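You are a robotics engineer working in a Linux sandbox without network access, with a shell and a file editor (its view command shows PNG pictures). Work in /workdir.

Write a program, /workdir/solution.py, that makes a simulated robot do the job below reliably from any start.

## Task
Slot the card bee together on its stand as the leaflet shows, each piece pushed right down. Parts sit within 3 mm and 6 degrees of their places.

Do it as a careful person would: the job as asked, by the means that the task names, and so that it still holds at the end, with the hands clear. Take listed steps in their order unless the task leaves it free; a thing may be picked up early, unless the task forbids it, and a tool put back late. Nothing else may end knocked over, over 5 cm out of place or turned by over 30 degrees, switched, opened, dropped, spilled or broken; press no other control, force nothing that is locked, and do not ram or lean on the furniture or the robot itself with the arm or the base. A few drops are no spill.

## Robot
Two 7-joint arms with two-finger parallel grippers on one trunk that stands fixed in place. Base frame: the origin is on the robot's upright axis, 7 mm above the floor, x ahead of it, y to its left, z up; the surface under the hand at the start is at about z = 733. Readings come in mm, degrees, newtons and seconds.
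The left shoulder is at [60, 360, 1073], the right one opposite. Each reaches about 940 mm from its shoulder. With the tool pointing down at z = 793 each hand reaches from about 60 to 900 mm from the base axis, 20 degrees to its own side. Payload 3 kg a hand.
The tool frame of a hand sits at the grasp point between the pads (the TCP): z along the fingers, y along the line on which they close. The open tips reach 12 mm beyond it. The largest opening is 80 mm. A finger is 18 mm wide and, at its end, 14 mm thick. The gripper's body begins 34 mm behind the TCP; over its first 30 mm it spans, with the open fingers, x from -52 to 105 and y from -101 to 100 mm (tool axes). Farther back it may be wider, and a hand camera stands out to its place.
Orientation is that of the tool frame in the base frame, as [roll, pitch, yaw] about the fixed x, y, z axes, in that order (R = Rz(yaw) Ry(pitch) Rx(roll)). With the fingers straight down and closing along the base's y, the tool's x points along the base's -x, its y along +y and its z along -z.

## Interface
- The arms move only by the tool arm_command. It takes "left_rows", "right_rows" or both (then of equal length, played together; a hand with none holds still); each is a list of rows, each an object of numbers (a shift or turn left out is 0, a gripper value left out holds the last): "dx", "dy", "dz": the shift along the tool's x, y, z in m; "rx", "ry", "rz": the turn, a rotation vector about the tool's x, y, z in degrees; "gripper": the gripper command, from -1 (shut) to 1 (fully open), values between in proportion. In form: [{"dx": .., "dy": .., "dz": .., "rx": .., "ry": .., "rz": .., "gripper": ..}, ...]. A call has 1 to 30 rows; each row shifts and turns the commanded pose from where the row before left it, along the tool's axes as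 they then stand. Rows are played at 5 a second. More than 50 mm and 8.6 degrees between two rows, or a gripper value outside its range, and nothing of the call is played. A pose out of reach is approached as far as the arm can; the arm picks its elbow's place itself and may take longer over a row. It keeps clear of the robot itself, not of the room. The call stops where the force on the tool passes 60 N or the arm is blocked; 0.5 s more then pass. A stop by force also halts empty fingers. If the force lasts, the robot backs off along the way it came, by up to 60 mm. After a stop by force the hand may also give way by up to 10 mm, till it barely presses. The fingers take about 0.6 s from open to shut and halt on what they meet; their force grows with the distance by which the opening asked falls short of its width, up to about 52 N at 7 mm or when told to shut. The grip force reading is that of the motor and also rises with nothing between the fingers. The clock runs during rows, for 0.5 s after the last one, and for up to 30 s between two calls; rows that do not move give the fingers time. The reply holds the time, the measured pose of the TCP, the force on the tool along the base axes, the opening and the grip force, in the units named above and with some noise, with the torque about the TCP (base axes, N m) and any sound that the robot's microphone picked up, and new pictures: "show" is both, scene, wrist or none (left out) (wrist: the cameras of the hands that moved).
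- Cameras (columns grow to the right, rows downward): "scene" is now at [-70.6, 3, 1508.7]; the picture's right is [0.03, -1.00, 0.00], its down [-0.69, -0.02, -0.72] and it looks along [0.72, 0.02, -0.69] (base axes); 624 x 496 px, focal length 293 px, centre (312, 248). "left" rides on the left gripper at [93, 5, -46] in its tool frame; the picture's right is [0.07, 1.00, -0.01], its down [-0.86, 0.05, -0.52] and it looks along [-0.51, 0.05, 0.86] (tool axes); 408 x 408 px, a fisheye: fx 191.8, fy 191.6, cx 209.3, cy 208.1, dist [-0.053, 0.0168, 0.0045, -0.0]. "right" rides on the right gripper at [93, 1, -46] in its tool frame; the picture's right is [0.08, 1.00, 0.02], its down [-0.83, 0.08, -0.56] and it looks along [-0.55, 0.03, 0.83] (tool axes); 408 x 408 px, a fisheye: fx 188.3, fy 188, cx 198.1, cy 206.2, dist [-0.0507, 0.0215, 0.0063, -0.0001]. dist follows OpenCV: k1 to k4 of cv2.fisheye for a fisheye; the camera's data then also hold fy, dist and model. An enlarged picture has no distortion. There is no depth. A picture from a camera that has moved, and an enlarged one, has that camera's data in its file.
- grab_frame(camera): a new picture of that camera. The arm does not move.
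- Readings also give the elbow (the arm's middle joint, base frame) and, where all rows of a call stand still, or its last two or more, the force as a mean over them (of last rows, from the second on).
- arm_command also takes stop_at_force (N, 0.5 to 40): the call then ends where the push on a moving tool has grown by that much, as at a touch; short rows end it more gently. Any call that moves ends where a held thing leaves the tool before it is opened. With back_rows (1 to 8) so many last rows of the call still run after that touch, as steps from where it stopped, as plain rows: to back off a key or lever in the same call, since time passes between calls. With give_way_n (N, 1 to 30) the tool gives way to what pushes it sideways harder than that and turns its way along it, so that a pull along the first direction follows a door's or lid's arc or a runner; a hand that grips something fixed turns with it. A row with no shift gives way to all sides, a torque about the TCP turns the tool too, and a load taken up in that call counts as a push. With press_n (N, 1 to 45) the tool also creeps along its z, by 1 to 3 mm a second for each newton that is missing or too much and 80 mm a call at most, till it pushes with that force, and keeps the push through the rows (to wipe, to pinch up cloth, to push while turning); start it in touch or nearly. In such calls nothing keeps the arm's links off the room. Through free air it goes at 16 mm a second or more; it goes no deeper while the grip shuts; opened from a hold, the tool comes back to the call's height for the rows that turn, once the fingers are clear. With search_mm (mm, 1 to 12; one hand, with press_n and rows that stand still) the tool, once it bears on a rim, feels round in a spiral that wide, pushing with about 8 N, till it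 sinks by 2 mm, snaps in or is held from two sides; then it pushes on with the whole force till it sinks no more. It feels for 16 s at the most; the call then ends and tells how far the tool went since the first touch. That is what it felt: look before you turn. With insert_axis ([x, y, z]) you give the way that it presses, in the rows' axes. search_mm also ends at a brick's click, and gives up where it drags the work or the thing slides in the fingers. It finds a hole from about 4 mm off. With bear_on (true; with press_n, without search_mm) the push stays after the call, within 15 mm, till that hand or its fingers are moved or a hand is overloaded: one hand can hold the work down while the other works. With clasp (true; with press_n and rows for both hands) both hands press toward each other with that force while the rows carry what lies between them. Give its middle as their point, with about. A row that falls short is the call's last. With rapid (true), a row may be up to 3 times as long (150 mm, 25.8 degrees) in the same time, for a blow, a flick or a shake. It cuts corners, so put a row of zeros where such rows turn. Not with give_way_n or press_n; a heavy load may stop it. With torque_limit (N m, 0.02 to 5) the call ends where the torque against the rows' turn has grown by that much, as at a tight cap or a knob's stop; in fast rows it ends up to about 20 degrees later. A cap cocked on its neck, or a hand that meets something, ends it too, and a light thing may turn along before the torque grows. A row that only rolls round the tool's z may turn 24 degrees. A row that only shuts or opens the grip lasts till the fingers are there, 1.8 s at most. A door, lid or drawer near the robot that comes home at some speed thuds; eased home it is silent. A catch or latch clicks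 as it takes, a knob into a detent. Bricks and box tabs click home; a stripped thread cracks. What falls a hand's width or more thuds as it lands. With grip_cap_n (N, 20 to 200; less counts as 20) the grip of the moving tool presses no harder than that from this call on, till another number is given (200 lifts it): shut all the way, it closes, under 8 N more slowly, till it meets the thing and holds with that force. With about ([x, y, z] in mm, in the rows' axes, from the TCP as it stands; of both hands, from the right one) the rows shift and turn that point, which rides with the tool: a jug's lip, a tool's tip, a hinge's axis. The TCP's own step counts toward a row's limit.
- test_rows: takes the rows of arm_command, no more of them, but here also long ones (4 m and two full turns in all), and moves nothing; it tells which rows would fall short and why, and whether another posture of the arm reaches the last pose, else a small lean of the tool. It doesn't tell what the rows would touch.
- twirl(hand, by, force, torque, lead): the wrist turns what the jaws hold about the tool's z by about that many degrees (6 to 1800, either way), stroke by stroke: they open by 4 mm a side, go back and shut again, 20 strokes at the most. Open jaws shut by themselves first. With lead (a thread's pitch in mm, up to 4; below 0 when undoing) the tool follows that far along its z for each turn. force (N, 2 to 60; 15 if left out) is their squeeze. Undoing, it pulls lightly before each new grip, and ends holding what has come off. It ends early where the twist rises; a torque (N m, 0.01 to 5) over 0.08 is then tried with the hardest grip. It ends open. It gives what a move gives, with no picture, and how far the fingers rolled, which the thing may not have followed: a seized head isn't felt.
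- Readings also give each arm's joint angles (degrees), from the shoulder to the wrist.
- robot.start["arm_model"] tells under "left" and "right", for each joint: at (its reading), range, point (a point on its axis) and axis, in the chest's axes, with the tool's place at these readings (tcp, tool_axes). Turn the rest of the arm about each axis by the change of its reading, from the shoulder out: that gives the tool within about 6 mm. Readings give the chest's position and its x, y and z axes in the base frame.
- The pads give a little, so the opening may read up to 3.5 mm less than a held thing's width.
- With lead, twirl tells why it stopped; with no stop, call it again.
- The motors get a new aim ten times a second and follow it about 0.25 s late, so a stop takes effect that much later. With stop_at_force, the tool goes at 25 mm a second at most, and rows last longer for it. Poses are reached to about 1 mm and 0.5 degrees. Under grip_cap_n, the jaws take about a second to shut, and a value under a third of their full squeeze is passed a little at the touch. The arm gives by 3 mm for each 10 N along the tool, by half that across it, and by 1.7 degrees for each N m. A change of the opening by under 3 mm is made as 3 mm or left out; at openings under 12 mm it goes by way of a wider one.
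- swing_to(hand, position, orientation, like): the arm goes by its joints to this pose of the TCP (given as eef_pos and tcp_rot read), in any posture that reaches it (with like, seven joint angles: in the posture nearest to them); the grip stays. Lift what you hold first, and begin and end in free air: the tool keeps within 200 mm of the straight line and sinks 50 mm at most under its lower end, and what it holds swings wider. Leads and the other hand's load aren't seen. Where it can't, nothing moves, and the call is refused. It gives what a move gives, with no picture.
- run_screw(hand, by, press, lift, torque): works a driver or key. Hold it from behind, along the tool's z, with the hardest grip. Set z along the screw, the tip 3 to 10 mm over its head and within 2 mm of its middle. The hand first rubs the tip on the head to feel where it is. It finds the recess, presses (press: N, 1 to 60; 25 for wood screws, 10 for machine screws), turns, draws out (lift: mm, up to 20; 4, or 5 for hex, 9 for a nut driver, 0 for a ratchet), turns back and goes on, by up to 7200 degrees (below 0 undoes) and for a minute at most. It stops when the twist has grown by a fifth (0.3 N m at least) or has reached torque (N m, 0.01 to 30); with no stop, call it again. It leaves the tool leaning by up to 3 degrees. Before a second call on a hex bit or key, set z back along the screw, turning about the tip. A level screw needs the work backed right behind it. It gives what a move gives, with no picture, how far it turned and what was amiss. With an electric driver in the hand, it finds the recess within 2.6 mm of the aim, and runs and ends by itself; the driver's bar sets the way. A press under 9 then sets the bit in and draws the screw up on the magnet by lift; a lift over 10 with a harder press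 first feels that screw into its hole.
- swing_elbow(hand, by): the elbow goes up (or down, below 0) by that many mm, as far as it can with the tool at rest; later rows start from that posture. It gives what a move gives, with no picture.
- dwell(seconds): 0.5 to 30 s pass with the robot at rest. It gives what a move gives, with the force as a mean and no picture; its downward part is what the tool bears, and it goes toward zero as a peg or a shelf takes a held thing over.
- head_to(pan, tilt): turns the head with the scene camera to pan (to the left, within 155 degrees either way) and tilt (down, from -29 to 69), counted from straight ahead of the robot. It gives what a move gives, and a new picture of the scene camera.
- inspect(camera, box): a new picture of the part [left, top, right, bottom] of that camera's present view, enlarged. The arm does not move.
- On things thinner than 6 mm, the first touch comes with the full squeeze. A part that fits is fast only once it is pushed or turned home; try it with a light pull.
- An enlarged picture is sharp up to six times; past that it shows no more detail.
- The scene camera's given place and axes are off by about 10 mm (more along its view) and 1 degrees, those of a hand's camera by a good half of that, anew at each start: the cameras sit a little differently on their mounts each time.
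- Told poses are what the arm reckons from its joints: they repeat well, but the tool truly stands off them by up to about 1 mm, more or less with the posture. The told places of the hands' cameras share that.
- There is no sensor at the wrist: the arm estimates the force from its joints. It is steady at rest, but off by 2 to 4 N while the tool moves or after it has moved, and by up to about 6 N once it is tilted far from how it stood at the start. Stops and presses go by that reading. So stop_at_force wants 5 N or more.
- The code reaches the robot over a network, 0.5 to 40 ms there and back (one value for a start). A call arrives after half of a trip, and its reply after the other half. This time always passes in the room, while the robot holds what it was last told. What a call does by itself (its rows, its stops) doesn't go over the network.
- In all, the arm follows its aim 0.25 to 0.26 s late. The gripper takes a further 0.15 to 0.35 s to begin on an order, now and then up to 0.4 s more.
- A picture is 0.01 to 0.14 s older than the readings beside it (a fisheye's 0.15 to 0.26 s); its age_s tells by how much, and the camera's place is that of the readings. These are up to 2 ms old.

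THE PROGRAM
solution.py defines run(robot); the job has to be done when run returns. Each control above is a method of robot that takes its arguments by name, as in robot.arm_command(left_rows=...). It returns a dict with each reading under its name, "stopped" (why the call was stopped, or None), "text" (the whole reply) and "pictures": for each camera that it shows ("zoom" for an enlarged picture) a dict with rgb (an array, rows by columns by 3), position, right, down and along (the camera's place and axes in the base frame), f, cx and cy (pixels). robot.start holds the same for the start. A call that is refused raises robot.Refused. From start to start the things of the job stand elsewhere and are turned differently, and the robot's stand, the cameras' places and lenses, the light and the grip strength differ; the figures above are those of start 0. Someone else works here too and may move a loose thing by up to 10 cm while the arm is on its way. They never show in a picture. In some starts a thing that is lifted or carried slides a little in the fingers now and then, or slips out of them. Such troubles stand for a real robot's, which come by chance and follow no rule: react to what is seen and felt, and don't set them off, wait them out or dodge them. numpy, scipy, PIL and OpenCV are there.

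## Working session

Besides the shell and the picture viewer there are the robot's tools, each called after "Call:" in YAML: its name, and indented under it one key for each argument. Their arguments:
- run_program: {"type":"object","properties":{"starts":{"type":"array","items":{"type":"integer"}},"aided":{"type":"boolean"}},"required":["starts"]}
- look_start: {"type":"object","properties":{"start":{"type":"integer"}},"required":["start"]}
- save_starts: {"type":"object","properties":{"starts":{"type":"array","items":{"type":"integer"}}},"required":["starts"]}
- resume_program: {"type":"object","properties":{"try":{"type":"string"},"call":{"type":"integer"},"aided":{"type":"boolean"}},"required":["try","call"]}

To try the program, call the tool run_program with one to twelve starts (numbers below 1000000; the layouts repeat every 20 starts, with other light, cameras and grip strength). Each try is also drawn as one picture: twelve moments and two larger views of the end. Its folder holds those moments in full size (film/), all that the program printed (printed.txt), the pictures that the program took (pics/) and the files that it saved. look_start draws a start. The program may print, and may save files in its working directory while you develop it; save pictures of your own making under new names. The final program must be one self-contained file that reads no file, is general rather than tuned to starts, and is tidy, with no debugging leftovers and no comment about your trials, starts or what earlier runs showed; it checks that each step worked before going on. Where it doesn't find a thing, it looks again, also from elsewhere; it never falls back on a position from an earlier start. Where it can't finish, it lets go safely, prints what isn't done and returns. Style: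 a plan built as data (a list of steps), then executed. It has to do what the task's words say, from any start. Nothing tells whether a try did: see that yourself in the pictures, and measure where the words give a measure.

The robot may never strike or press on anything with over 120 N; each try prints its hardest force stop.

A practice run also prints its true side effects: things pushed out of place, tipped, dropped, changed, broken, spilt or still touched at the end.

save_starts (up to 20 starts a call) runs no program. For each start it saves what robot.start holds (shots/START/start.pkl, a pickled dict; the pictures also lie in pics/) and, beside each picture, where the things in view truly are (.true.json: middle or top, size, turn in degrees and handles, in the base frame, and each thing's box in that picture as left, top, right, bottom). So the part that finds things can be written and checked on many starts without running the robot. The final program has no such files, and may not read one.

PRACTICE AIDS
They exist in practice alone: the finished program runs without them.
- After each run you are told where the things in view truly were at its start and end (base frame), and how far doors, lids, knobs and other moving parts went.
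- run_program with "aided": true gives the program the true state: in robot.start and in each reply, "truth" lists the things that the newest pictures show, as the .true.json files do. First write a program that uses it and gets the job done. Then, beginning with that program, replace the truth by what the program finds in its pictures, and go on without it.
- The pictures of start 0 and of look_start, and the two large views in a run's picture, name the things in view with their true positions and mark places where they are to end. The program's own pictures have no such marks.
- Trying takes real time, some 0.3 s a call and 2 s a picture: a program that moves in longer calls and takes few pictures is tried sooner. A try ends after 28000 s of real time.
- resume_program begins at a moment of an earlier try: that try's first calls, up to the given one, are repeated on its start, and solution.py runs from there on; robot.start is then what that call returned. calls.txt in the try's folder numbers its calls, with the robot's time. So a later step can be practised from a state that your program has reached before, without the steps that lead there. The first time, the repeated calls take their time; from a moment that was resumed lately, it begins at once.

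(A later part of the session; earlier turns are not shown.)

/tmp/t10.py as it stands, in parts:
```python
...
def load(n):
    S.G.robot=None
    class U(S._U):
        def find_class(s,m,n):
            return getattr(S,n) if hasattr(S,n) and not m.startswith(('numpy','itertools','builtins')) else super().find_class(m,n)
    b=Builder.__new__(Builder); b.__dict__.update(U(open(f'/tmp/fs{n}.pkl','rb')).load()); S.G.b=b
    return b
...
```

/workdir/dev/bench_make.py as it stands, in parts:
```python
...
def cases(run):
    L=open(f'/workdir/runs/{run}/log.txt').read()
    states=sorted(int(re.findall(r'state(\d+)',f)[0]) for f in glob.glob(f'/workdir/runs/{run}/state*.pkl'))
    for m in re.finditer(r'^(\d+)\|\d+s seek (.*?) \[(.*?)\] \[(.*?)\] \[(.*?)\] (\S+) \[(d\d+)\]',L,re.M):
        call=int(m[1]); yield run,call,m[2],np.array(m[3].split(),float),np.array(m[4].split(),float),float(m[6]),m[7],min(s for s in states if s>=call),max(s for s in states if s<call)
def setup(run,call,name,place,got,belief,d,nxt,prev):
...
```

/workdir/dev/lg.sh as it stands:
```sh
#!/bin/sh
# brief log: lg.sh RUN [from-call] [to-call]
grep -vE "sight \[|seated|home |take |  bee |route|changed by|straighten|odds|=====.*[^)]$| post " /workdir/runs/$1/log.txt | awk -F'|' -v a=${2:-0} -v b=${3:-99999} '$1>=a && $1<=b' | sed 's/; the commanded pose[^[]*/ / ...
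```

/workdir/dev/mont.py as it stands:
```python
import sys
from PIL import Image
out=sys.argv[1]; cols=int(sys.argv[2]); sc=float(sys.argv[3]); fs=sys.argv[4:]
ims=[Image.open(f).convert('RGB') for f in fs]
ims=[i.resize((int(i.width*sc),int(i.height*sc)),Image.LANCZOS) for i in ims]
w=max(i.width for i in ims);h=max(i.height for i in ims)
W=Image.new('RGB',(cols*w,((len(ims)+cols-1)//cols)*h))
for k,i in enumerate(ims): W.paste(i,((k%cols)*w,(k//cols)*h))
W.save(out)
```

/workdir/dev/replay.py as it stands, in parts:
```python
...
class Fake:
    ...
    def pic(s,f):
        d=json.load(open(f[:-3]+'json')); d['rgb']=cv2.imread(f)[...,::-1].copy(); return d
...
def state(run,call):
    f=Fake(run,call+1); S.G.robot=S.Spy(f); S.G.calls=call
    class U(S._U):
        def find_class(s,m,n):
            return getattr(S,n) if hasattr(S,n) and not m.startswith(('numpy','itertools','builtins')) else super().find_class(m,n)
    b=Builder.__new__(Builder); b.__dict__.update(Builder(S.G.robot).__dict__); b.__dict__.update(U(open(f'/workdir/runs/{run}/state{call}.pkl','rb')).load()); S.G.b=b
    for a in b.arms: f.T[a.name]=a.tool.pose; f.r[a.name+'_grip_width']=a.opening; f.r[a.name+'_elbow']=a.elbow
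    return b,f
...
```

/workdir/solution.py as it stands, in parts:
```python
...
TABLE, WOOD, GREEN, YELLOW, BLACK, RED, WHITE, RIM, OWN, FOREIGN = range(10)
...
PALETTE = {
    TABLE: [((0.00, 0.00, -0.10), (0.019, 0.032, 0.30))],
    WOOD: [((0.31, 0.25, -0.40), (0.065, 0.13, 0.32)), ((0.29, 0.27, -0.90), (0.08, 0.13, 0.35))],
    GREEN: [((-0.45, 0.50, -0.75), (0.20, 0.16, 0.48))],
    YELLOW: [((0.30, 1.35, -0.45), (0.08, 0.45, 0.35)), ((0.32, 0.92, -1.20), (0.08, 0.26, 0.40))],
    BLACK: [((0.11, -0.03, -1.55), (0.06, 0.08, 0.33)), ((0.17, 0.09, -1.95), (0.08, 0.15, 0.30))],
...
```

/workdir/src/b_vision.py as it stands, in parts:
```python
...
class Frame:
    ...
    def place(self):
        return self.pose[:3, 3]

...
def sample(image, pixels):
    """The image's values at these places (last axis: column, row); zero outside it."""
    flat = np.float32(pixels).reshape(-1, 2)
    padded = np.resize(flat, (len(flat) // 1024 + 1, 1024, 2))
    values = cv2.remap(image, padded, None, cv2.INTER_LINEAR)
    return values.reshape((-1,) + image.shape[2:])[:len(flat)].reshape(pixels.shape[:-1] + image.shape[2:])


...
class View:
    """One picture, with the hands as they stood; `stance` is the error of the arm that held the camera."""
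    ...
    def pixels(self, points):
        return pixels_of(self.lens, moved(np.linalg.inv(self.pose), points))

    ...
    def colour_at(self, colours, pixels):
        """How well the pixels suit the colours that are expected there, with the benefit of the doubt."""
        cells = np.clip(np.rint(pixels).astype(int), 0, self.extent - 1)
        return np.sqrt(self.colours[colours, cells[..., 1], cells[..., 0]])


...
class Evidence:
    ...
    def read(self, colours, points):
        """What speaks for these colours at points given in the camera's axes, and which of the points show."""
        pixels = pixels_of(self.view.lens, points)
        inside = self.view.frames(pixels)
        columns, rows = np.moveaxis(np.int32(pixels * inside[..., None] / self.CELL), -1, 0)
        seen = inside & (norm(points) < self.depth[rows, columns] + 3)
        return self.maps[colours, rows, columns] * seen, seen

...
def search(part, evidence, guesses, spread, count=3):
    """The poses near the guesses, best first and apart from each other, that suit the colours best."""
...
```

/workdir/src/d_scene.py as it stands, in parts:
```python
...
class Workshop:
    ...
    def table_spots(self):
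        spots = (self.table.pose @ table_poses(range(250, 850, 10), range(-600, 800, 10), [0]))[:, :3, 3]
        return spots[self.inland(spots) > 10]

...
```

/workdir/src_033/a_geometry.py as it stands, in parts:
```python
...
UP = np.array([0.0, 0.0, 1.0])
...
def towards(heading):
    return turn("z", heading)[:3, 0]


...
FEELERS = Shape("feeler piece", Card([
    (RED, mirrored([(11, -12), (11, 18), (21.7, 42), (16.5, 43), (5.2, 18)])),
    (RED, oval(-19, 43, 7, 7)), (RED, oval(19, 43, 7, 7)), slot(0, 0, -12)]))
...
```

```bash
cd /workdir && grep -n "=====" runs/047_start519/log.txt | sed -n '9,13p'; awk '/===== feelers/{f=1} f' runs/047_start519/log.txt | cut -c1-230 | head -12; sed -n '/def sight_lying/,/def push(/p' src/e_handling.py
```

```text
56:266|537s ===== rear small disc 
64:306|584s ===== feelers onto the head 
69:325|613s ===== feelers onto the head (recover)
74:344|691s ===== feelers onto the head (recover)
77:355|721s ===== feelers onto the head (recover)
306|584s ===== feelers onto the head 
314|590s take feeler piece [ 0.8 -0.4  0.1 -0.3 -0.3 -0.1] [ 1.  -0.1 -0.7  0.  -0.1  0.2] [ 0.9 -0.1 -0.6] [0.9, 0.86] 0 [d029]
320|594s route [[683.0, 110.0, 85.0], [683.0, 40.0, 85.0], [505.0, -68.0, 191.0]]
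325|613s sight [-2.  -2.4 -0.   0.   0.   0. ] [ 0.7 -0.1 -0.8  0.2 -1.8 -0. ] [-0.1 -0.1  0.   1.   0.2  0.4] [-0.2 -0.1 -0.9] [0.0, 0.01, 0.72, 0.32] [d030]
325|613s TROUBLE the body is not where it should be
325|613s ===== feelers onto the head (recover)
331|644s straighten left [40.5, -46.8, -70.1, 148.5, -50.1, 63.5, 7.0] [-33.1, -16.7, 3.0, 152.3, 1.0, 44.5, -31.1]
336|666s straighten right [-19.3, 8.8, 54.9, 124.2, -9.9, 51.4, 111.8] [39.7, 4.7, -5.4, 124.5, 0.8, 50.8, 103.8]
343|687s straighten right [19.6, -2.3, -50.1, 131.2, -2.4, 50.2, -28.9] [-0.8, -1.4, -29.8, 131.1, -0.6, 50.1, -30.1]
344|691s TROUBLE the stand was not found again
344|691s ===== feelers onto the head (recover)
348|705s   ! arm_command {} right joints allow a turn about the tool's z of: [60.0, -270.0] heard: thud [442.3, -98.3, 996.7] [-0.4, 0.9, 0.7] 79.6
    def sight_lying(self, piece):
        """Measures a piece that lies on the table near the hand."""
        near_bee = self.off_bee(piece.middle) < 160
        self.arm.go(shift(z=120 * near_bee) @ self.arm.tool.pose,
                    pointing_down(piece.middle + (115 + 120 * near_bee) * UP, hand_heading(self.arm.tool.pose)))
        view = self.look(self.arm, piece.middle, piece.shape.radius + 45)
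        before = piece.pose  # DEBUG
        if self.try_poses(piece, [view], [piece.pose], 4 * IN_PLANE) < 0.85:
            self.find(piece, [view], scatter(piece.pose, (40, 0, 40, 0, 180, 0), 10000), 4 * IN_PLANE)
            self.find_turn(piece, [view], 2 * IN_PLANE)
        DEBUG('lying', step_between(before, piece.pose)[::2], round(self.belief(piece, [view]), 2), views=[view], extra=[self.slab])
        if self.belief(piece, [view]) < SEEN:
            raise Trouble(f"the {piece.shape.name} did not slide along")
        return view

    def push(self, piece, motions, exact=False):
```

```bash
cd /workdir && sh dev/lg.sh 047_start518 240 | grep -v "refind\|stop_at_force': 6" | cut -c1-170 | head -60
```

```text
257|470s ! arm_command {} left joints allow a turn about the tool's z of: [300, -80.0] stopped in row 18 (left hand): the held thing left the tool [574, -88.6, 880.1] [0.
257|470s TROUBLE the left arm was stopped on its way
257|470s ===== rear small disc (recover)
298|529s seek small black disc [496. -96. 759.8] [493.6 -91.9 765.9] [0.39, -0.92, 0.0] 0.9630083441734314 [d026]
321|562s ! arm_command {} left joints allow a turn about the tool's z of: [270, -130.0] stopped in row 20 (left hand): the held thing left the tool [357.6, 499.7, 802.6] 
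321|562s TROUBLE the left arm was stopped on its way
321|562s ===== rear small disc (recover)
363|625s seek small black disc [376. 496. 743.8] [363.1 484.3 742.8] [-0.62, 0.69, 0.37] 0.0916049838066101 [d031]
372|649s seek small black disc [ 536. -240. 807.8] [365.7 519.4 784.6] [-0.63, 0.64, 0.43] 0.0 [d032]
381|676s seek small black disc [ 520. -176. 839.8] [365.7 519.4 784.6] [-0.63, 0.64, 0.43] 0.0 [d033]
384|682s TROUBLE the small black disc was not found
384|682s ===== rear small disc (recover)
421|739s seek small black disc [376. 496. 743.8] [362.7 487.1 753.8] [-0.04, 0.51, 0.86] 0.2190353934020864 [d037]
430|772s seek small black disc [384. 528. 807.8] [365.2 483.6 741.3] [-0.05, -0.01, 1.0] 0.5957810282707214 [d038]
441|803s seek small black disc [ 536. -248. 743.8] [365.7 519.4 784.6] [-0.63, 0.64, 0.43] 0.0 [d039]
444|810s TROUBLE the small black disc was not found
444|810s ===== rear small disc (recover)
481|872s seek small black disc [368. 496. 743.8] [364. 483.9 741.1] [-0.67, 0.66, 0.35] 0.08961206674575806 [d043]
490|898s seek small black disc [ 520. -184. 839.8] [365.7 519.4 784.6] [-0.63, 0.64, 0.43] 0.0 [d044]
499|920s seek small black disc [336. 448. 815.8] [365.7 483.7 741.4] [-0.04, 0.04, 1.0] 0.7967975735664368 [d045]
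510|932s edge (1, 0, 0) [-7.7 -3. 0. 0. 0. 0.4] [d047]
510|932s miss [184.5 236. -4.5] -154.3
510|932s push small black disc [365.7 483.7 742.3] [446.6 542.5 742.3] -5
519|944s stroke left [348.9 457.7 754.3] 54 0 44 -2.3 [ 0.1 0.4 -0.2] [-1. 0.8 0. ]
525|950s lying [ 0.2 0.4 -1.9] 0.79 [d048]
525|951s miss [104.8 296.7 -1.9] -238.9
525|951s push small black disc [446.2 542.7 742.3] [261.8 703.1 742.3] -2
538|970s stroke left [472.2 527.8 754.3] 150 0 48 -2.5 [ 0.9 -0.1 -0.1] [-1.3 0.1 1.5]
544|973s lying [-0.8 -0.9 7.2] 0.91 [d049]
544|973s miss [-2.4 74.3 7.2] -67.1
544|973s push small black disc [262.5 702.3 742.3] [205.1 729.7 742.3] 7
553|982s stroke left [289.2 686.9 754.3] 150 0 47 -2.7 [0.4 0.6 0.1] [-1.1 0.8 0.2]
559|985s lying [ 0.2 -0.8 -3. ] 0.89 [d050]
559|985s miss [-9.1 14.7 -3.2] -12.7
559|985s push small black disc [205.9 729.6 742.3] [189.5 732. 742.3] -3
567|991s stroke left [236.5 726. 754.3] 174 0 47 -2.5 [0.3 0.3 0.1] [-0.7 1.1 1. ]
573|994s lying [-0.5 -0.6 -2.9] 0.94 [d051]
573|994s miss [-6.9 -0.9 -2.6] 2.7
581|1004s ! arm_command {} left joints allow a turn about the tool's z of: [250, -170.0] stopped in row 14 (left hand): the held thing left the tool [233.9, 707.3, 798.6]
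581|1004s TROUBLE the left arm was stopped on its way
581|1004s ===== rear small disc (recover)
622|1066s seek small black disc [ 536. -240. 807.8] [ 550.5 -230.7 781.4] [0.86, 0.26, 0.44] 0.2927175462245941 [d054]
631|1090s seek small black disc [ 520. -176. 839.8] [246.6 718.6 776.8] [0.89, -0.2, 0.42] 0.0 [d055]
640|1121s seek small black disc [ 592. -208. 759.8] [ 554.8 -220.1 740.6] [0.74, 0.62, 0.27] 0.10452989637851715 [d056]
643|1127s TROUBLE the small black disc was not found
643|1127s ===== rear small disc (recover)
678|1193s seek small black disc [ 520. -184. 839.8] [246.6 718.6 776.8] [0.89, -0.2, 0.42] 0.0 [d060]
687|1223s seek small black disc [ 536. -248. 807.8] [246.6 718.6 776.8] [0.89, -0.2, 0.42] 0.0 [d061]
697|1255s seek small black disc [ 472. -168. 895.8] [246.6 718.6 776.8] [0.89, -0.2, 0.42] 0.0 [d062]
700|1262s TROUBLE the small black disc was not found
700|1262s ===== rear small disc (recover)
737|1317s seek small black disc [ 536. -240. 743.8] [246.6 718.6 776.8] [0.89, -0.2, 0.42] 0.0 [d066]
746|1339s seek small black disc [ 520. -184. 839.8] [246.6 718.6 776.8] [0.89, -0.2, 0.42] 0.0 [d067]
758|1362s seek small black disc [248. 720. 743.8] [253.3 719.9 763.6] [0.77, -0.18, 0.62] 0.17852991819381714 [d068]
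761|1368s TROUBLE the small black disc was not found
764|1370s END k 0.993 z 740.8 slab [177.1 772.5 740.8] 4.3 cpu 300
```

```bash
cd /workdir && python dev/mont.py tmp/m.png 1 0.6 runs/047_start518/d031.jpg runs/047_start518/d068.jpg; grep -E "odds" runs/047_start518/log.txt | cut -c1-80 | tail -9;  python dev/mont.py tmp/m2.png 1 0.8 runs/047_start519/d029.jpg
```

```text
613|1043s odds [ 536.  -240.   807.8] 0.0
622|1066s odds [ 520.  -176.   839.8] 0.0
631|1090s odds [ 592.  -208.   759.8] 0.0
669|1166s odds [ 520.  -184.   839.8] 0.0
678|1193s odds [ 536.  -248.   807.8] 0.0
687|1223s odds [ 472.  -168.   895.8] 0.0
726|1294s odds [ 536.  -240.   743.8] 0.0
737|1317s odds [ 520.  -184.   839.8] 0.0
746|1339s odds [248.  720.  743.8] 0.0
```

View /workdir/tmp/m.png

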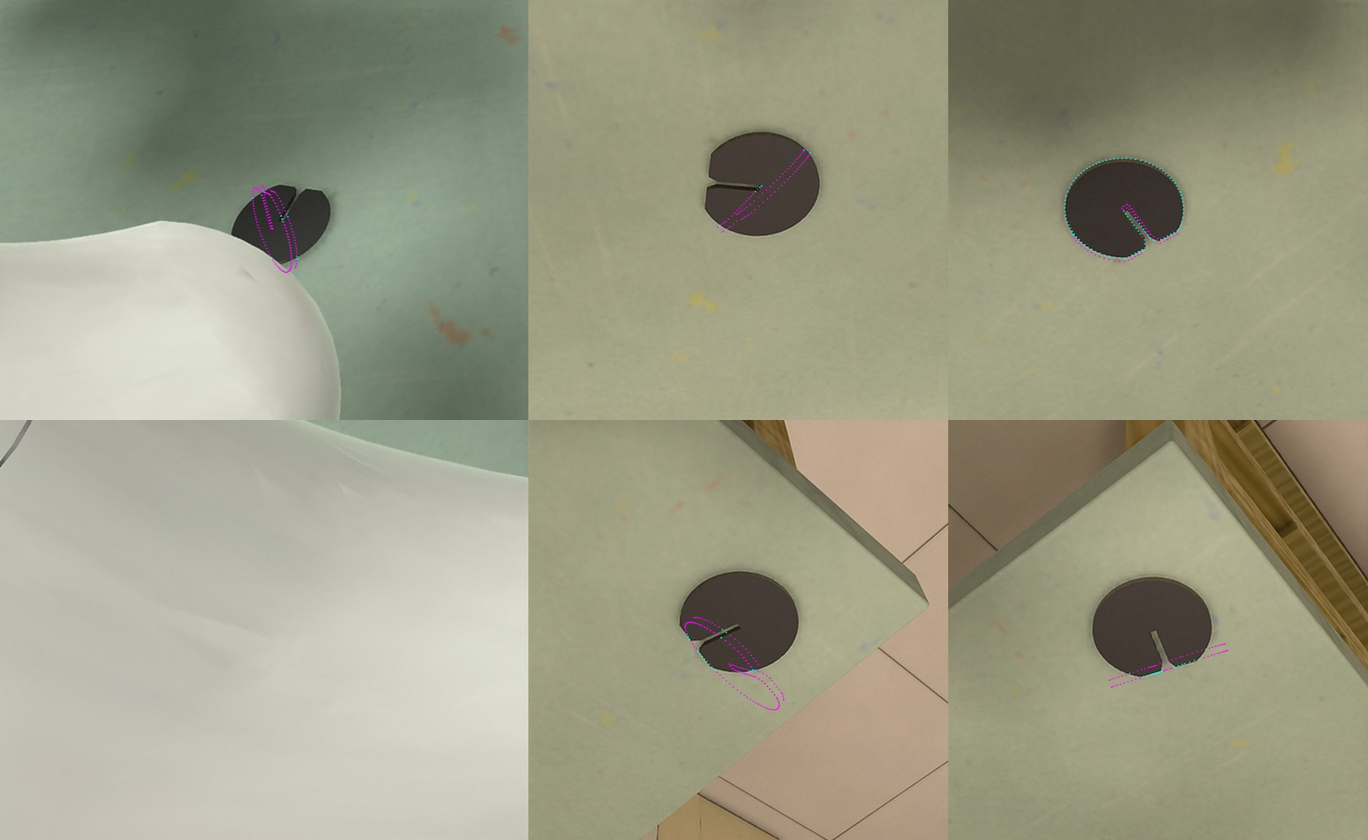

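View /workdir/tmp/m2.png

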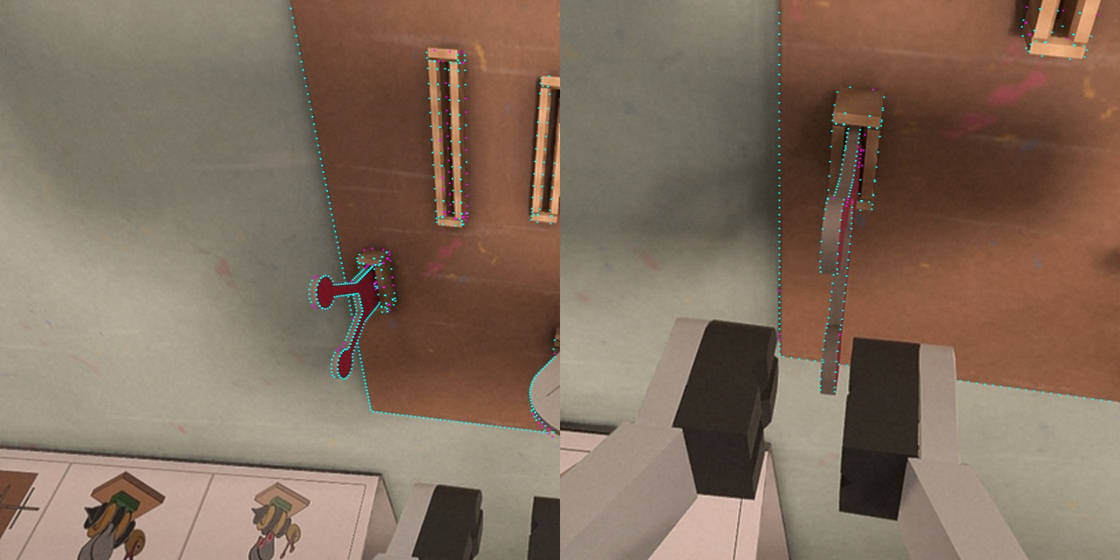

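```bash
cd /workdir && python dev/mont.py tmp/m2.png 1 0.8 runs/047_start519/d030.jpg; sed -n '314,325p' runs/047_start519/calls.txt | tr '\n' ';'; tail -1 runs/047_start519/log.txt; cat dev/col_make.py dev/col_fit.py | head -70; ls tmp | head -50
```

```text
314 450.9 s inspect;315 453.5 s arm_command;316 454.2 s arm_command;317 455.1 s arm_command;318 455.8 s arm_command;319 456.5 s arm_command;320 457.6 s arm_command;321 459.1 s arm_command;322 462.8 s arm_command;323 462.8 s inspect;324 463.8 s arm_command;325 463.8 s inspect;524|1010s END k 1.006 z 740.5 slab [260.  704.9 740.5] 3.2 cpu 125
"""labelled tints from recorded runs"""
import sys; sys.path.insert(0,'/workdir/dev')
from replay import *
def geo(part,view,things):
    c=view.colours; view.colours=np.ones_like(c)
    try: return agreement(part,[view],things)
    finally: view.colours=c
for run in sys.argv[1:]:
    calls=sorted(int(os.path.basename(f)[5:-4]) for f in glob.glob(f'/workdir/runs/{run}/state*.pkl'))[1:]
    lines=open(f'/workdir/runs/{run}/calls.txt').readlines()
    nums=[int(l.split()[0]) for l in lines if 'inspect' in l]
    files=sorted(glob.glob(f'/workdir/runs/{run}/pics/*_zoom.png'),key=lambda f:int(os.path.basename(f).split('_')[0]))
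    out=[]
    try:
      for c0,c1 in zip([0]+calls,calls):
        b,f=state(run,c0 or c1); e,_=state(run,c1)
        pairs=list(zip([b.rack,b.stand]+b.pieces,[e.rack,e.stand]+e.pieces))
        for n,fn in zip(nums,files):
            if not c0<n<=c1: continue
            p=f.pic(fn)
            pos=np.array(p['position'])
            w=e if n>(c0+c1)/2 else b
            if pos[2]>1400: who=None
            else: who='hand'
            cams=[w.cameras[None]] if who is None else [w.cameras[a] for a in w.arms]
            best=None
            for ci,cam in enumerate(cams):
                cam=copy.deepcopy(cam)
                v=View(p,cam,[],w.things,w.table_spots())
                fit([(t,v) for t in w.things],{v.stance:ARM_ERROR},w.things,2,1)
                g=[geo(t,v,w.things) for t in w.things]
                if best is None or sum(x**4 for x in g)>best[0]: best=(sum(x**4 for x in g),v,g,ci if who else 2)
            _,v,g,ci=best
            if max(g)<0.8: continue
            r_,g_,b_=cv2.split(np.log(v.image)); tints=cv2.merge([r_-g_,g_-b_,g_])-np.float32(v.camera.table_tint)
            sp=w.table_spots(); sp=sp[(sp[:,0]<780)&(w.off_work(sp)<120)]; sp=sp[v.shows(sp,w.things)]
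            if len(sp)>20: out.append((n,ci,'table',TABLE,v.camera.table_tint,sample(tints,v.pixels(sp[::len(sp)//60+1]))))
            for t,gg in zip(w.things,g):
                if gg<0.8: continue
                F=t.shape.faces; P,N=t.outside(F.points),F.normals@t.pose[:3,:3].T
                ok=(unit(v.eye-P)*N).sum(1)>0.3
                if t in w.pieces: ok&=t.shape.solids[0].flat_distance(F.points)<-2.5
                ok[ok]=v.shows(P[ok]+.3*N[ok],w.things)
                for col in np.unique(F.colours):
                    Q=P[ok&(F.colours==col)]
                    if len(Q)>=12: out.append((n,ci,t.shape.name,int(col),v.camera.table_tint,sample(tints,v.pixels(Q[::len(Q)//60+1]))))
    except Exception as x: print(run,repr(x))
    pickle.dump(out,open(f'/workdir/tmp/col_{run}.pkl','wb')); print(run,len(out),end='; ',flush=True)
import pickle,glob,numpy as np,sys
sys.path.insert(0,'/workdir')
D=[(f[-12:-4],)+x for f in sorted(glob.glob('/workdir/tmp/col_*.pkl')) for x in pickle.load(open(f,'rb'))]
N='TABLE WOOD GREEN YELLOW BLACK RED WHITE'.split()
OLD=[(0,(0.00, 0.00, -0.10), (0.019, 0.032, 0.30)),(1,(0.30, 0.33, -0.40), (0.07, 0.15, 0.40)),(2,(-0.52, 0.50, -0.50), (0.17, 0.16, 0.45)),(3,(0.32, 1.40, -0.42), (0.07, 0.45, 0.38)),(4,(0.14, 0.00, -1.52), (0.07, 0.10, 0.30)),(5,(1.05, 0.22, -1.30), (0.22, 0.30, 0.40)),(6,(0.08, -0.045, 0.00), (0.04, 0.05, 0.28))]
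X=np.vstack([d[6] for d in D]); G=np.concatenate([[i]*len(d[6]) for i,d in enumerate(D)]); C=np.array([d[4] for d in D]); Y=C[G]
def dens(X,m,s): return (1+(((X-np.float32(m))/np.float32(s))**2).sum(-1)/6)**-4.5/np.prod(s)
def post(P,X):
    o=np.zeros((7,len(X)),'f')
    for c,m,s in P: o[c]+=dens(X,m,s)
    return o/(o.sum(0)+1e-4)
def report(P):
    p=post(P,X); ok=p[Y,np.arange(len(Y))]>0.2
    share=np.bincount(G,ok)/np.bincount(G)
    for c in range(7): print(f'{N[c]:7s} n {np.sum(C==c):5d} share<.75 {np.mean(share[C==c]<.75):.3f} <.4 {np.mean(share[C==c]<.4):.3f} conf',p[:,Y==c].mean(1).round(2))
    return share
if __name__=='__main__':
  np.set_printoptions(suppress=True,precision=3); report(OLD); P=[]
  for c,k in enumerate((1,3,1,3,2,1,1)):
    x=X[Y==c][::3]; q=np.argsort(x[:,2]+(x[:,1]*.5 if c in(1,3) else 0)); M=[x[i].mean(0) for i in np.array_split(q,k)]; Sd=[x.std(0)]*k
    for it in range(40):
        r=np.array([dens(x,m,s) for m,s in zip(M,Sd)]); r/=r.sum(0)
col_019_start41.pkl
col_019_start43.pkl
col_019_start45.pkl
col_019_start47.pkl
col_021_start101.pkl
col_021_start103.pkl
col_021_start105.pkl
col_021_start107.pkl
col_021_start108.pkl
col_021_start110.pkl
col_030_start209.pkl
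col_030_start211.pkl
col_030_start212.pkl
col_030_start214.pkl
col_030_start215.pkl
col_030_start216.pkl
col_032_start300.pkl
col_032_start301.pkl
col_032_start302.pkl
col_032_start303.pkl
col_032_start304.pkl
col_032_start305.pkl
col_032_start306.pkl
col_032_start307.pkl
col_032_start318.pkl
col_032_start319.pkl
col_033_start408.pkl
col_033_start409.pkl
col_033_start410.pkl
col_033_start411.pkl
col_033_start412.pkl
col_033_start413.pkl
col_033_start414.pkl
col_033_start415.pkl
col_033_start416.pkl
col_033_start417.pkl
d001.jpg
d002.jpg
d003.jpg
d004.jpg
d005.jpg
d006.jpg
m.png
m2.png
seek430.pkl
seek567.pkl
seek69.pkl
z.png
```

View /workdir/tmp/m2.png

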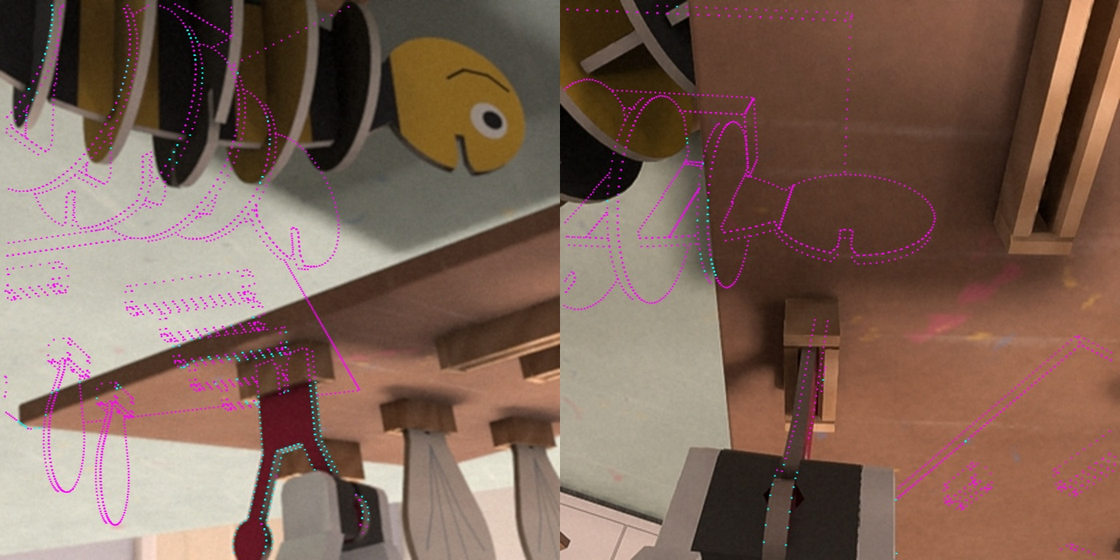

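```bash
cd /workdir && export OMP_NUM_THREADS=1; (python dev/col_make.py 047_start{518,515,500,502,503,505,506,517} > tmp/colmake.txt 2>&1 &) ; for s in 502 503; do echo == $s; awk '/===== near wing/{f=1} f' runs/047_start$s/log.txt | grep -E "seek|slide|push|route|TROUBLE|left the tool|refind|END" | sed 's/left joints allow a turn about the tool.s z of//; s/  */ /g; s/\.0,/,/g' | awk '!/refind/ || c++<2' | cut -c1-165 | head -$([ $s = 502 ] && echo 14 || echo 32); done; tail -1 runs/047_start502/log.txt
```

```text
== 502
807|1344s route [[736, 234, 103.0], [625, 56, 103.0], [467, -4, 103.0], [481, -140, 188.0], [584, -114, 251.0]]
809|1349s ! arm_command {} : [160, -230.0] stopped in row 4 (left hand): the held thing left the tool; the commanded pose is now the measured one [696.5, 171.2, 844.
809|1349s TROUBLE the left arm was stopped on its way
828|1367s refind stand [593.3 -96.9 740.5] [0.86, 0.81, 0.96, 0.93, 0.91, 0.93, 0.92, 0.93, 0.85] [d071]
838|1379s refind rack [703.9 244. 741.1] [0.88] [d072]
852|1400s seek wing [672. 176. 759.5] [677.4 178.5 756.4] [0.2, -0.1, 0.98] 0.905234158039093 [d073]
857|1421s slide wing -1.8 3.3333333333333335 0 70 [136.5 -46. ]
905|1489s seek wing [808. 136. 743.5] [809.7 139.5 747. ] [0.14, -0.05, 0.99] 0.8352527618408203 [d077]
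905|1534s slide wing -1.8 0.0 0 21 [41.9 -2.7]
952|1597s seek wing [816. 136. 743.5] [816.6 141.9 743. ] [-0.01, -0, 1.0] 0.9031920433044434 [d080]
959|1707s slide wing 3 0 12 14 [ 19.8 -22.6]
1006|1780s seek wing [816. 120. 759.5] [834.9 120.3 743.3] [-0.01, -0.01, 1.0] 0.8636884093284607 [d084]
1013|1793s TROUBLE there is no room for the fingers at the wing
1048|1838s seek wing [816. 120. 751.5] [834.7 120.1 743.1] [-0.01, -0.01, 1.0] 0.8793109059333801 [d088]
== 503
542|867s route [[677, 206, 102.0], [683, 27, 102.0], [640, -102, 251.0], [523, -169, 251.0]]
544|877s ! arm_command {} : [180, -180.0] stopped in row 14 (left hand): the held thing left the tool; the commanded pose is now the measured one [661.1, -35.6, 906.
544|877s TROUBLE the left arm was stopped on its way
563|898s refind stand [ 531.8 -151.1 732.6] [0.89, 0.88, 0.89, 0.96, 0.96, 0.95, 0.96, 0.89, 0.94] [d049]
573|911s refind rack [640.6 205.8 732.5] [0.92] [d050]
587|935s seek wing [648. -64. 735.8] [648. -72.7 734.1] [-0.01, -0.01, 1.0] 0.9341031908988953 [d051]
598|948s push wing [648. -72.7 734.3] [625.5 -33.7 734.3] -96
625|1088s TROUBLE there is no room for the fingers at the wing
662|1166s seek wing [592. -40. 735.8] [590.7 -38.5 734.5] [-0.01, -0.01, 1.0] 0.9489790797233582 [d057]
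674|1276s TROUBLE there is no room for the fingers at the wing
709|1330s seek wing [592. -40. 735.8] [590.7 -38.7 734.5] [-0.01, -0.01, 1.0] 0.9348655939102173 [d062]
719|1350s push wing [590.7 -38.7 734.3] [568.2 0.3 734.3] 0
733|1380s push wing [573.9 -0.3 734.3] [528.9 -0.3 734.3] 0
748|1425s push wing [529.6 -0.5 734.3] [485.6 -9.9 734.3] 35
776|1588s TROUBLE there is no room for the fingers at the wing
816|1635s seek wing [488. -8. 735.8] [487.1 -4.4 734.5] [-0.01, -0.01, 1.0] 0.9363256096839905 [d070]
828|1766s push wing [487.1 -4.4 734.3] [395.8 -45.1 734.3] 35
883|1893s seek wing [432. -40. 735.8] [431.1 -43.3 734. ] [-0.02, -0, 1.0] 0.9084323644638062 [d076]
894|2050s slide wing -1.8 0.0 -20 5 [-5.1 29.6]
943|2123s seek wing [432. -8. 735.8] [423.4 -12.3 734.6] [-0.01, -0.01, 1.0] 0.9313268065452576 [d080]
948|2158s push wing [423.4 -12.3 734.3] [382.3 6. 734.3] -35
966|2184s push wing [382.8 3.7 734.3] [463.2 251. 734.3] -100
990|2212s push wing [460.3 253.9 734.3] [433.2 512.5 734.3] -93
1014|2241s push wing [434.8 512.4 734.3] [312.8 729.6 734.3] -8
1033|2258s TROUBLE the wing did not slide along
1074|2305s seek wing [400. 568. 735.8] [405.2 562.8 733.8] [-0.01, 0, 1.0] 0.9412201046943665 [d088]
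1084|2315s push wing [405.2 562.8 734.3] [312.5 729.2 734.3] 25
1101|2335s push wing [313.5 729.6 734.3] [254.1 746.2 734.3] -1
1116|2348s push wing [253.9 745.2 734.3] [240.4 751.4 734.3] 2
1142|2386s route [[338, 722, 109.0], [399, -67, 109.0], [422, -202, 194.0], [522, -170, 251.0]]
1144|2403s ! arm_command {} : [220, -110.0] stopped in row 28 (left hand): the held thing left the tool; the commanded pose is now the measured one [384, 149.1, 842.
1144|2403s TROUBLE the left arm was stopped on its way
1299|2175s END k 0.957 z 740.5 slab [416.4 780.1 740.5] -5.3 cpu 512
```

View /workdir/runs/047_start502/film.png

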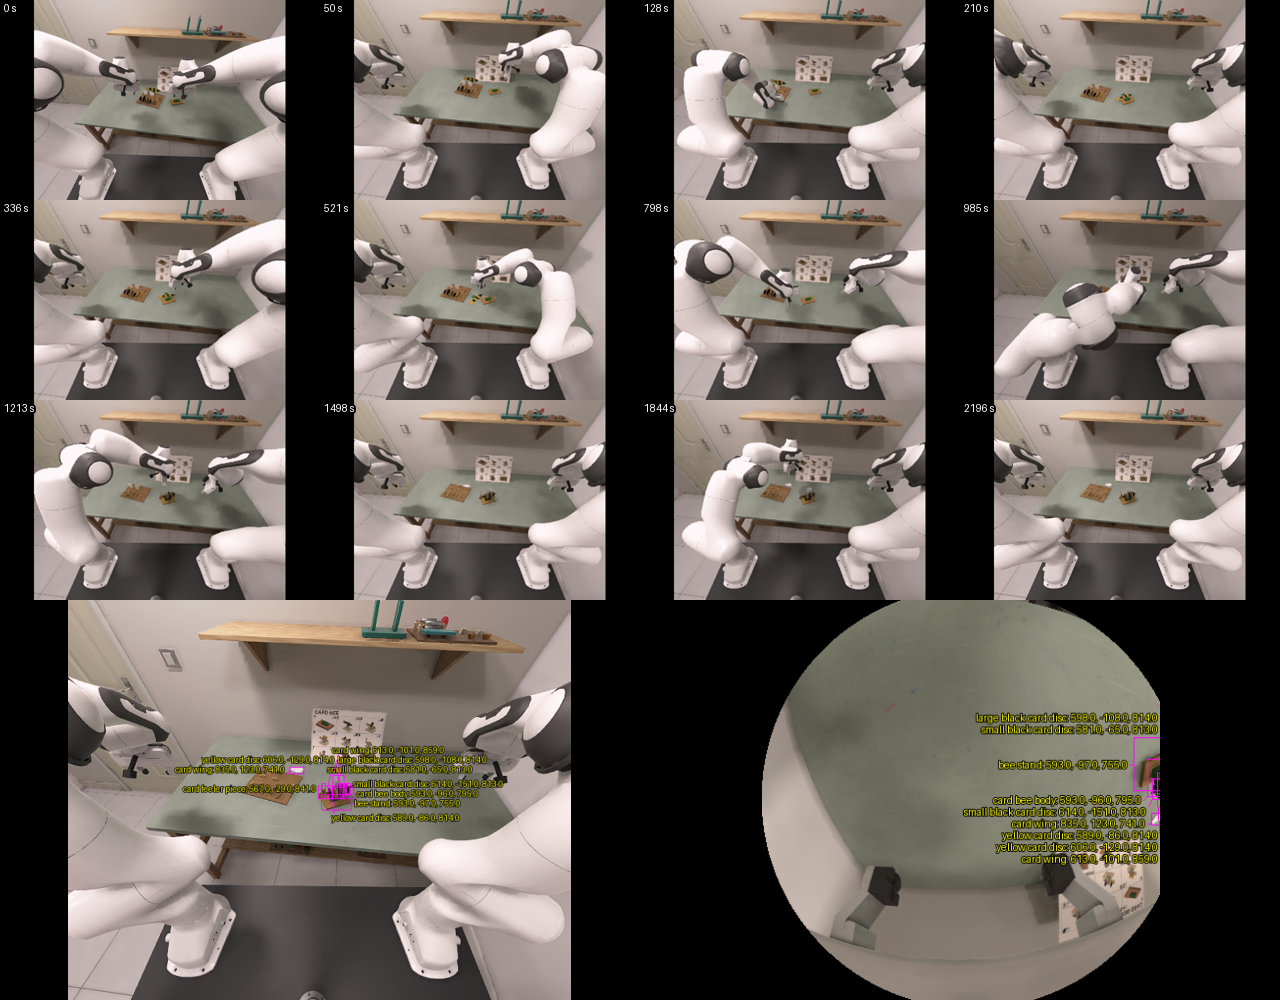

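```bash
cd /workdir && export OMP_NUM_THREADS=1; for i in $(seq 100); do pgrep -f col_make >/dev/null || break; sleep 5; done; cat tmp/colmake.txt; echo; cat > dev/col_adapt.py <<'E'
import pickle,glob,numpy as np,sys
sys.path.insert(0,'/workdir')
from solution import PALETTE
N='TABLE WOOD GREEN YELLOW BLACK RED WHITE'.split()
def dens(X,m,s): return (1+(((X-np.float32(m))/np.float32(s))**2).sum(-1)/6)**-4.5/np.prod(s)
def post(X,off):
    o=np.array([sum(dens(X-off[c],m,s) for m,s in PALETTE[c]) for c in range(7)])
    return o/(o.sum(0)+1e-4)
def resid(x,c):
    M=np.array([m for m,s in PALETTE[c]]); return x-M[np.argmin(np.abs(x[:,2:]-M[:,2]),1)]
R=[]
for f in sorted(glob.glob('/workdir/tmp/col_*.pkl')):
    D=pickle.load(open(f,'rb'))
    off=np.zeros((7,3))
    for c in range(1,7):
        x=[d[5] for d in D if d[0]<=44 and d[3]==c]
        if x: off[c]=np.median(resid(np.vstack(x),c),0)
    row=[]
    for w in ((0,0,0),(1,1,0),(1,.5,0),(1,1,.5)):
        row.append([np.mean([post(d[5],off*w)[c].mean() for d in D if d[0]>44 and d[3]==c] or [np.nan]) for c in range(7)])
    R.append(row)
    if np.nanmin(row[:2])<0.62 or '518' in f: print(f[-12:-4],'blk',off[4].round(2).tolist(),'wht',off[6].round(2).tolist(),*[np.round(r,2).tolist() for r in row[:2]])
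R=np.array(R)
for i in range(4): print(np.nanmean(R[:,i],0).round(2).tolist(),np.nanmin(R[:,i],0).round(2).tolist())
E
python dev/col_adapt.py
```

```text
047_start518 1255; 047_start515 1141; 047_start500 612; 047_start502 2068; 
start110 blk [0.0, -0.02, 0.11] wht [-0.0, 0.02, 0.03] [0.89, 0.93, 0.99, 0.84, 0.61, 0.75, 0.98] [0.88, 0.86, 0.99, 0.87, 0.62, 0.75, 0.98]
start518 blk [0.04, 0.0, 0.14] wht [0.04, 0.0, 0.05] [0.91, 0.9, 0.96, 0.94, 0.91, 0.98, 0.99] [0.93, 0.97, 0.96, 0.93, 0.9, 0.97, 1.0]
[0.88, 0.94, 0.93, 0.92, 0.91, 0.95, 0.96] [0.83, 0.83, 0.83, 0.84, 0.61, 0.75, 0.8]
[0.89, 0.94, 0.93, 0.92, 0.9, 0.95, 0.97] [0.78, 0.66, 0.84, 0.86, 0.62, 0.75, 0.89]
[0.89, 0.95, 0.93, 0.92, 0.91, 0.95, 0.97] [0.81, 0.73, 0.84, 0.86, 0.62, 0.75, 0.89]
[0.89, 0.94, 0.93, 0.92, 0.91, 0.95, 0.97] [0.77, 0.66, 0.84, 0.86, 0.65, 0.75, 0.9]
```

```bash
cd /workdir && export OMP_NUM_THREADS=1; pkill -f col_make; cat dev/bench_make.py; ls dev/*bench* tmp/bench* 2>/dev/null | head -5; cat > dev/t_518.py <<'E'
import sys; sys.path.insert(0,'/workdir/dev')
from replay import *
run='047_start518'
lines=open(f'/workdir/runs/{run}/calls.txt').readlines()
nums=[int(l.split()[0]) for l in lines if 'inspect' in l]
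files=sorted(glob.glob(f'/workdir/runs/{run}/pics/*_zoom.png'),key=lambda f:int(os.path.basename(f).split('_')[0]))
for st,end,P in ((321,363,(366,484,744)),(700,758,(244,718,744))):
  b,f=state(run,st)
  for n,fn in [x for x in zip(nums,files) if x[0]<=end][-3:]:
    p=f.pic(fn); cam=b.cameras[None if p['position'][2]>1400 else b.arm]
    t0=cam.table_tint
    v=View(p,cam,[],b.things,b.table_spots())
    r_,g_,b_=cv2.split(np.log(v.image)); tints=cv2.merge([r_-g_,g_-b_,g_])-np.float32(cam.table_tint)
    Q=np.array([np.add(P,12*towards(h)) for h in range(0,360,20)]); px=v.pixels(Q); T=v.pixels(np.array([np.add(P,40*towards(h)) for h in range(0,360,20)]))
    print(n,v.extent,t0.round(2).tolist(),cam.table_tint.round(2).astype(float).round(2).tolist(),np.median(sample(tints,px),0).astype(float).round(2).tolist(),np.median(sample(tints,T),0).astype(float).round(2).tolist(),[round(float(np.median(v.colour_at(c,px))**2),2) for c in range(7)])
E
python dev/t_518.py
```

```text
"""collect the close views of every seek in the given runs"""
import sys,re; sys.path.insert(0,'/workdir/dev')
from replay import *
def cases(run):
    L=open(f'/workdir/runs/{run}/log.txt').read()
    states=sorted(int(re.findall(r'state(\d+)',f)[0]) for f in glob.glob(f'/workdir/runs/{run}/state*.pkl'))
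    for m in re.finditer(r'^(\d+)\|\d+s seek (.*?) \[(.*?)\] \[(.*?)\] \[(.*?)\] (\S+) \[(d\d+)\]',L,re.M):
        call=int(m[1]); yield run,call,m[2],np.array(m[3].split(),float),np.array(m[4].split(),float),float(m[6]),m[7],min(s for s in states if s>=call),max(s for s in states if s<call)
def setup(run,call,name,place,got,belief,d,nxt,prev):
    b0,_=state(run,prev); b,f=state(run,nxt); f.seek(call+1); n=len(f.files); f.seek(0); files=f.files[len(f.files)-n-3:len(f.files)-n]
    cand=[p for p in b.pieces if p.shape.name==name and p not in b.mounted.values()] or [p for p in b.pieces if p.shape.name==name]
    piece=min(cand,key=lambda p:norm(p.middle-got) if p in b.things else 40)
    if piece in b.things: b.lose(piece)
    piece.put(b0.pieces[b.pieces.index(piece)].pose,b.table)
    arm=min(b.arms,key=lambda a:a.distance_to(place)); views=[]
    spots=(b.table.pose@table_poses(range(250,850,10),range(-600,800,10),[0]))[:,:3,3]
    for k,fn in enumerate(files):
        pic=f.pic(fn); hands=hand_parts(camera_pose(pic)@np.linalg.inv(arm.camera_in_tool),80)[:2] if k else [p for a in b.arms for p in a.parts]
        views.append(View(pic,b.cameras[arm if k else None],hands,b.things,spots[b.inland(spots)>10]))
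    b.fit(b.things,views,{v.stance:2*ARM_ERROR for v in views},5)
    return b,piece,views
def one(c):
    b,piece,views=setup(*c); t=time.process_time()
    belief=b.pin_down(piece,views,c[3])
    if belief<0.75: cv2.imwrite(f'/tmp/bench_{c[0][9:]}_{c[6]}.jpg',np.hstack([S._draw(v,b.with_things([piece]),700/v.extent[1])[:700] for v in views])[...,::-1])
    return f"{c[0][:3]}/{c[0][9:]} {c[6]} {c[2][:7]:7s} was {c[5]:.2f} now {belief:.2f} d{norm(piece.middle-c[4]):.0f}"
if __name__=='__main__':
    from multiprocessing import Pool
    C=[c for a in sys.argv[1:] for c in cases(a.split(':')[0]) if ':' not in a or c[6][1:].lstrip('0') in a.split(':')[1].split(',')]
    for o in Pool(2).imap(one,C): print(o,flush=True)
dev/bench_make.py
353 [624 496] [-0.11999999731779099, 0.14000000059604645, 5.050000190734863] [-0.12, 0.15, 4.89] [0.12, -0.12, -0.85] [0.01, -0.02, 0.26] [0.0, 0.01, 0.0, 0.0, 0.22, 0.0, 0.77]
357 [408 408] [0.009999999776482582, 0.20999999344348907, 4.889999866485596] [0.0, 0.19, 5.13] [0.12, -0.1, -0.91] [0.0, -0.0, -0.01] [0.0, 0.01, 0.0, 0.0, 0.32, 0.0, 0.66]
361 [408 408] [0.0, 0.1899999976158142, 5.130000114440918] [-0.0, 0.19, 5.13] [0.13, -0.1, -1.09] [0.0, 0.0, -0.01] [0.0, 0.02, 0.0, 0.0, 0.79, 0.0, 0.19]
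747 [624 496] [-0.11999999731779099, 0.15000000596046448, 4.980000019073486] [-0.11, 0.13, 5.13] [0.12, -0.07, 0.17] [0.12, -0.07, 0.15] [0.0, 0.0, 0.0, 0.0, 0.0, 0.0, 1.0]
751 [408 408] [0.0, 0.20000000298023224, 5.039999961853027] [0.0, 0.19, 5.1] [0.12, -0.09, -0.91] [0.0, -0.0, 0.03] [0.0, 0.02, 0.0, 0.0, 0.33, 0.0, 0.65]
756 [408 408] [0.0, 0.1899999976158142, 5.099999904632568] [0.0, 0.19, 5.11] [0.13, -0.1, -0.9] [0.0, -0.0, 0.03] [0.0, 0.02, 0.0, 0.0, 0.31, 0.0, 0.66]
```

```bash
cd /workdir && export OMP_NUM_THREADS=1; cat > dev/t_lying.py <<'E'
import sys; sys.path.insert(0,'/workdir/dev')
from bench_make import *
def two(c):
  try:
    b,piece,views=setup(*c)
    if c[4][2]>b.table.place[2]+24: return []
    out=[]
    for v in views[1:]:
        r_,g_,b_=cv2.split(np.log(v.image)); tints=cv2.merge([r_-g_,g_-b_,g_])-np.float32(v.camera.table_tint)
        Q=np.array([c[4]+(10 if piece.shape is not FEELERS else 0)*towards(h)+UP for h in range(0,360,20)])
        out.append((c[0][9:],c[2][:7],np.median(sample(tints,v.pixels(Q)),0)))
    return out
  except Exception as e: return []
if __name__=='__main__':
    from multiprocessing import Pool
    C=[]
    for r in sorted(os.listdir('/workdir/runs')):
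        if r[:3] in ('021','030','032','033','039','047'):
            L=open(f'/workdir/runs/{r}/log.txt').read(); seen=set()
            for c in cases(r):
                nz=float(re.search(r', ([-\d.]+)\] \S+ \[%s\]'%c[6],L)[1])
                if c[5]>0.7 and nz>0.9 and c[2] not in seen and 'feel' not in c[2]: seen.add(c[2]); C.append(c)
    R=sum(Pool(2).map(two,C),[])
    for r in sorted(R[::2],key=lambda r:r[1]): print(r[0],r[1],r[2].astype(float).round(2).tolist())
E
python dev/t_lying.py
```

```text
108 body [0.43, 1.59, -0.2]
110 body [0.25, 1.04, 0.06]
414 body [0.22, 1.06, -0.04]
502 body [0.26, 1.01, -0.21]
212 large b [0.24, 0.3, -1.26]
414 large b [0.07, -0.12, -1.14]
518 small b [0.12, -0.09, -1.13]
304 wing [0.07, -0.09, 0.17]
502 wing [0.02, -0.07, 0.47]
503 wing [0.08, -0.15, 0.15]
517 wing [0.05, -0.08, 0.33]
301 yellow  [0.25, 1.23, -0.13]
408 yellow  [0.23, 0.89, 0.13]
503 yellow  [0.27, 1.01, -0.1]
515 yellow  [0.29, 2.03, 0.27]
```

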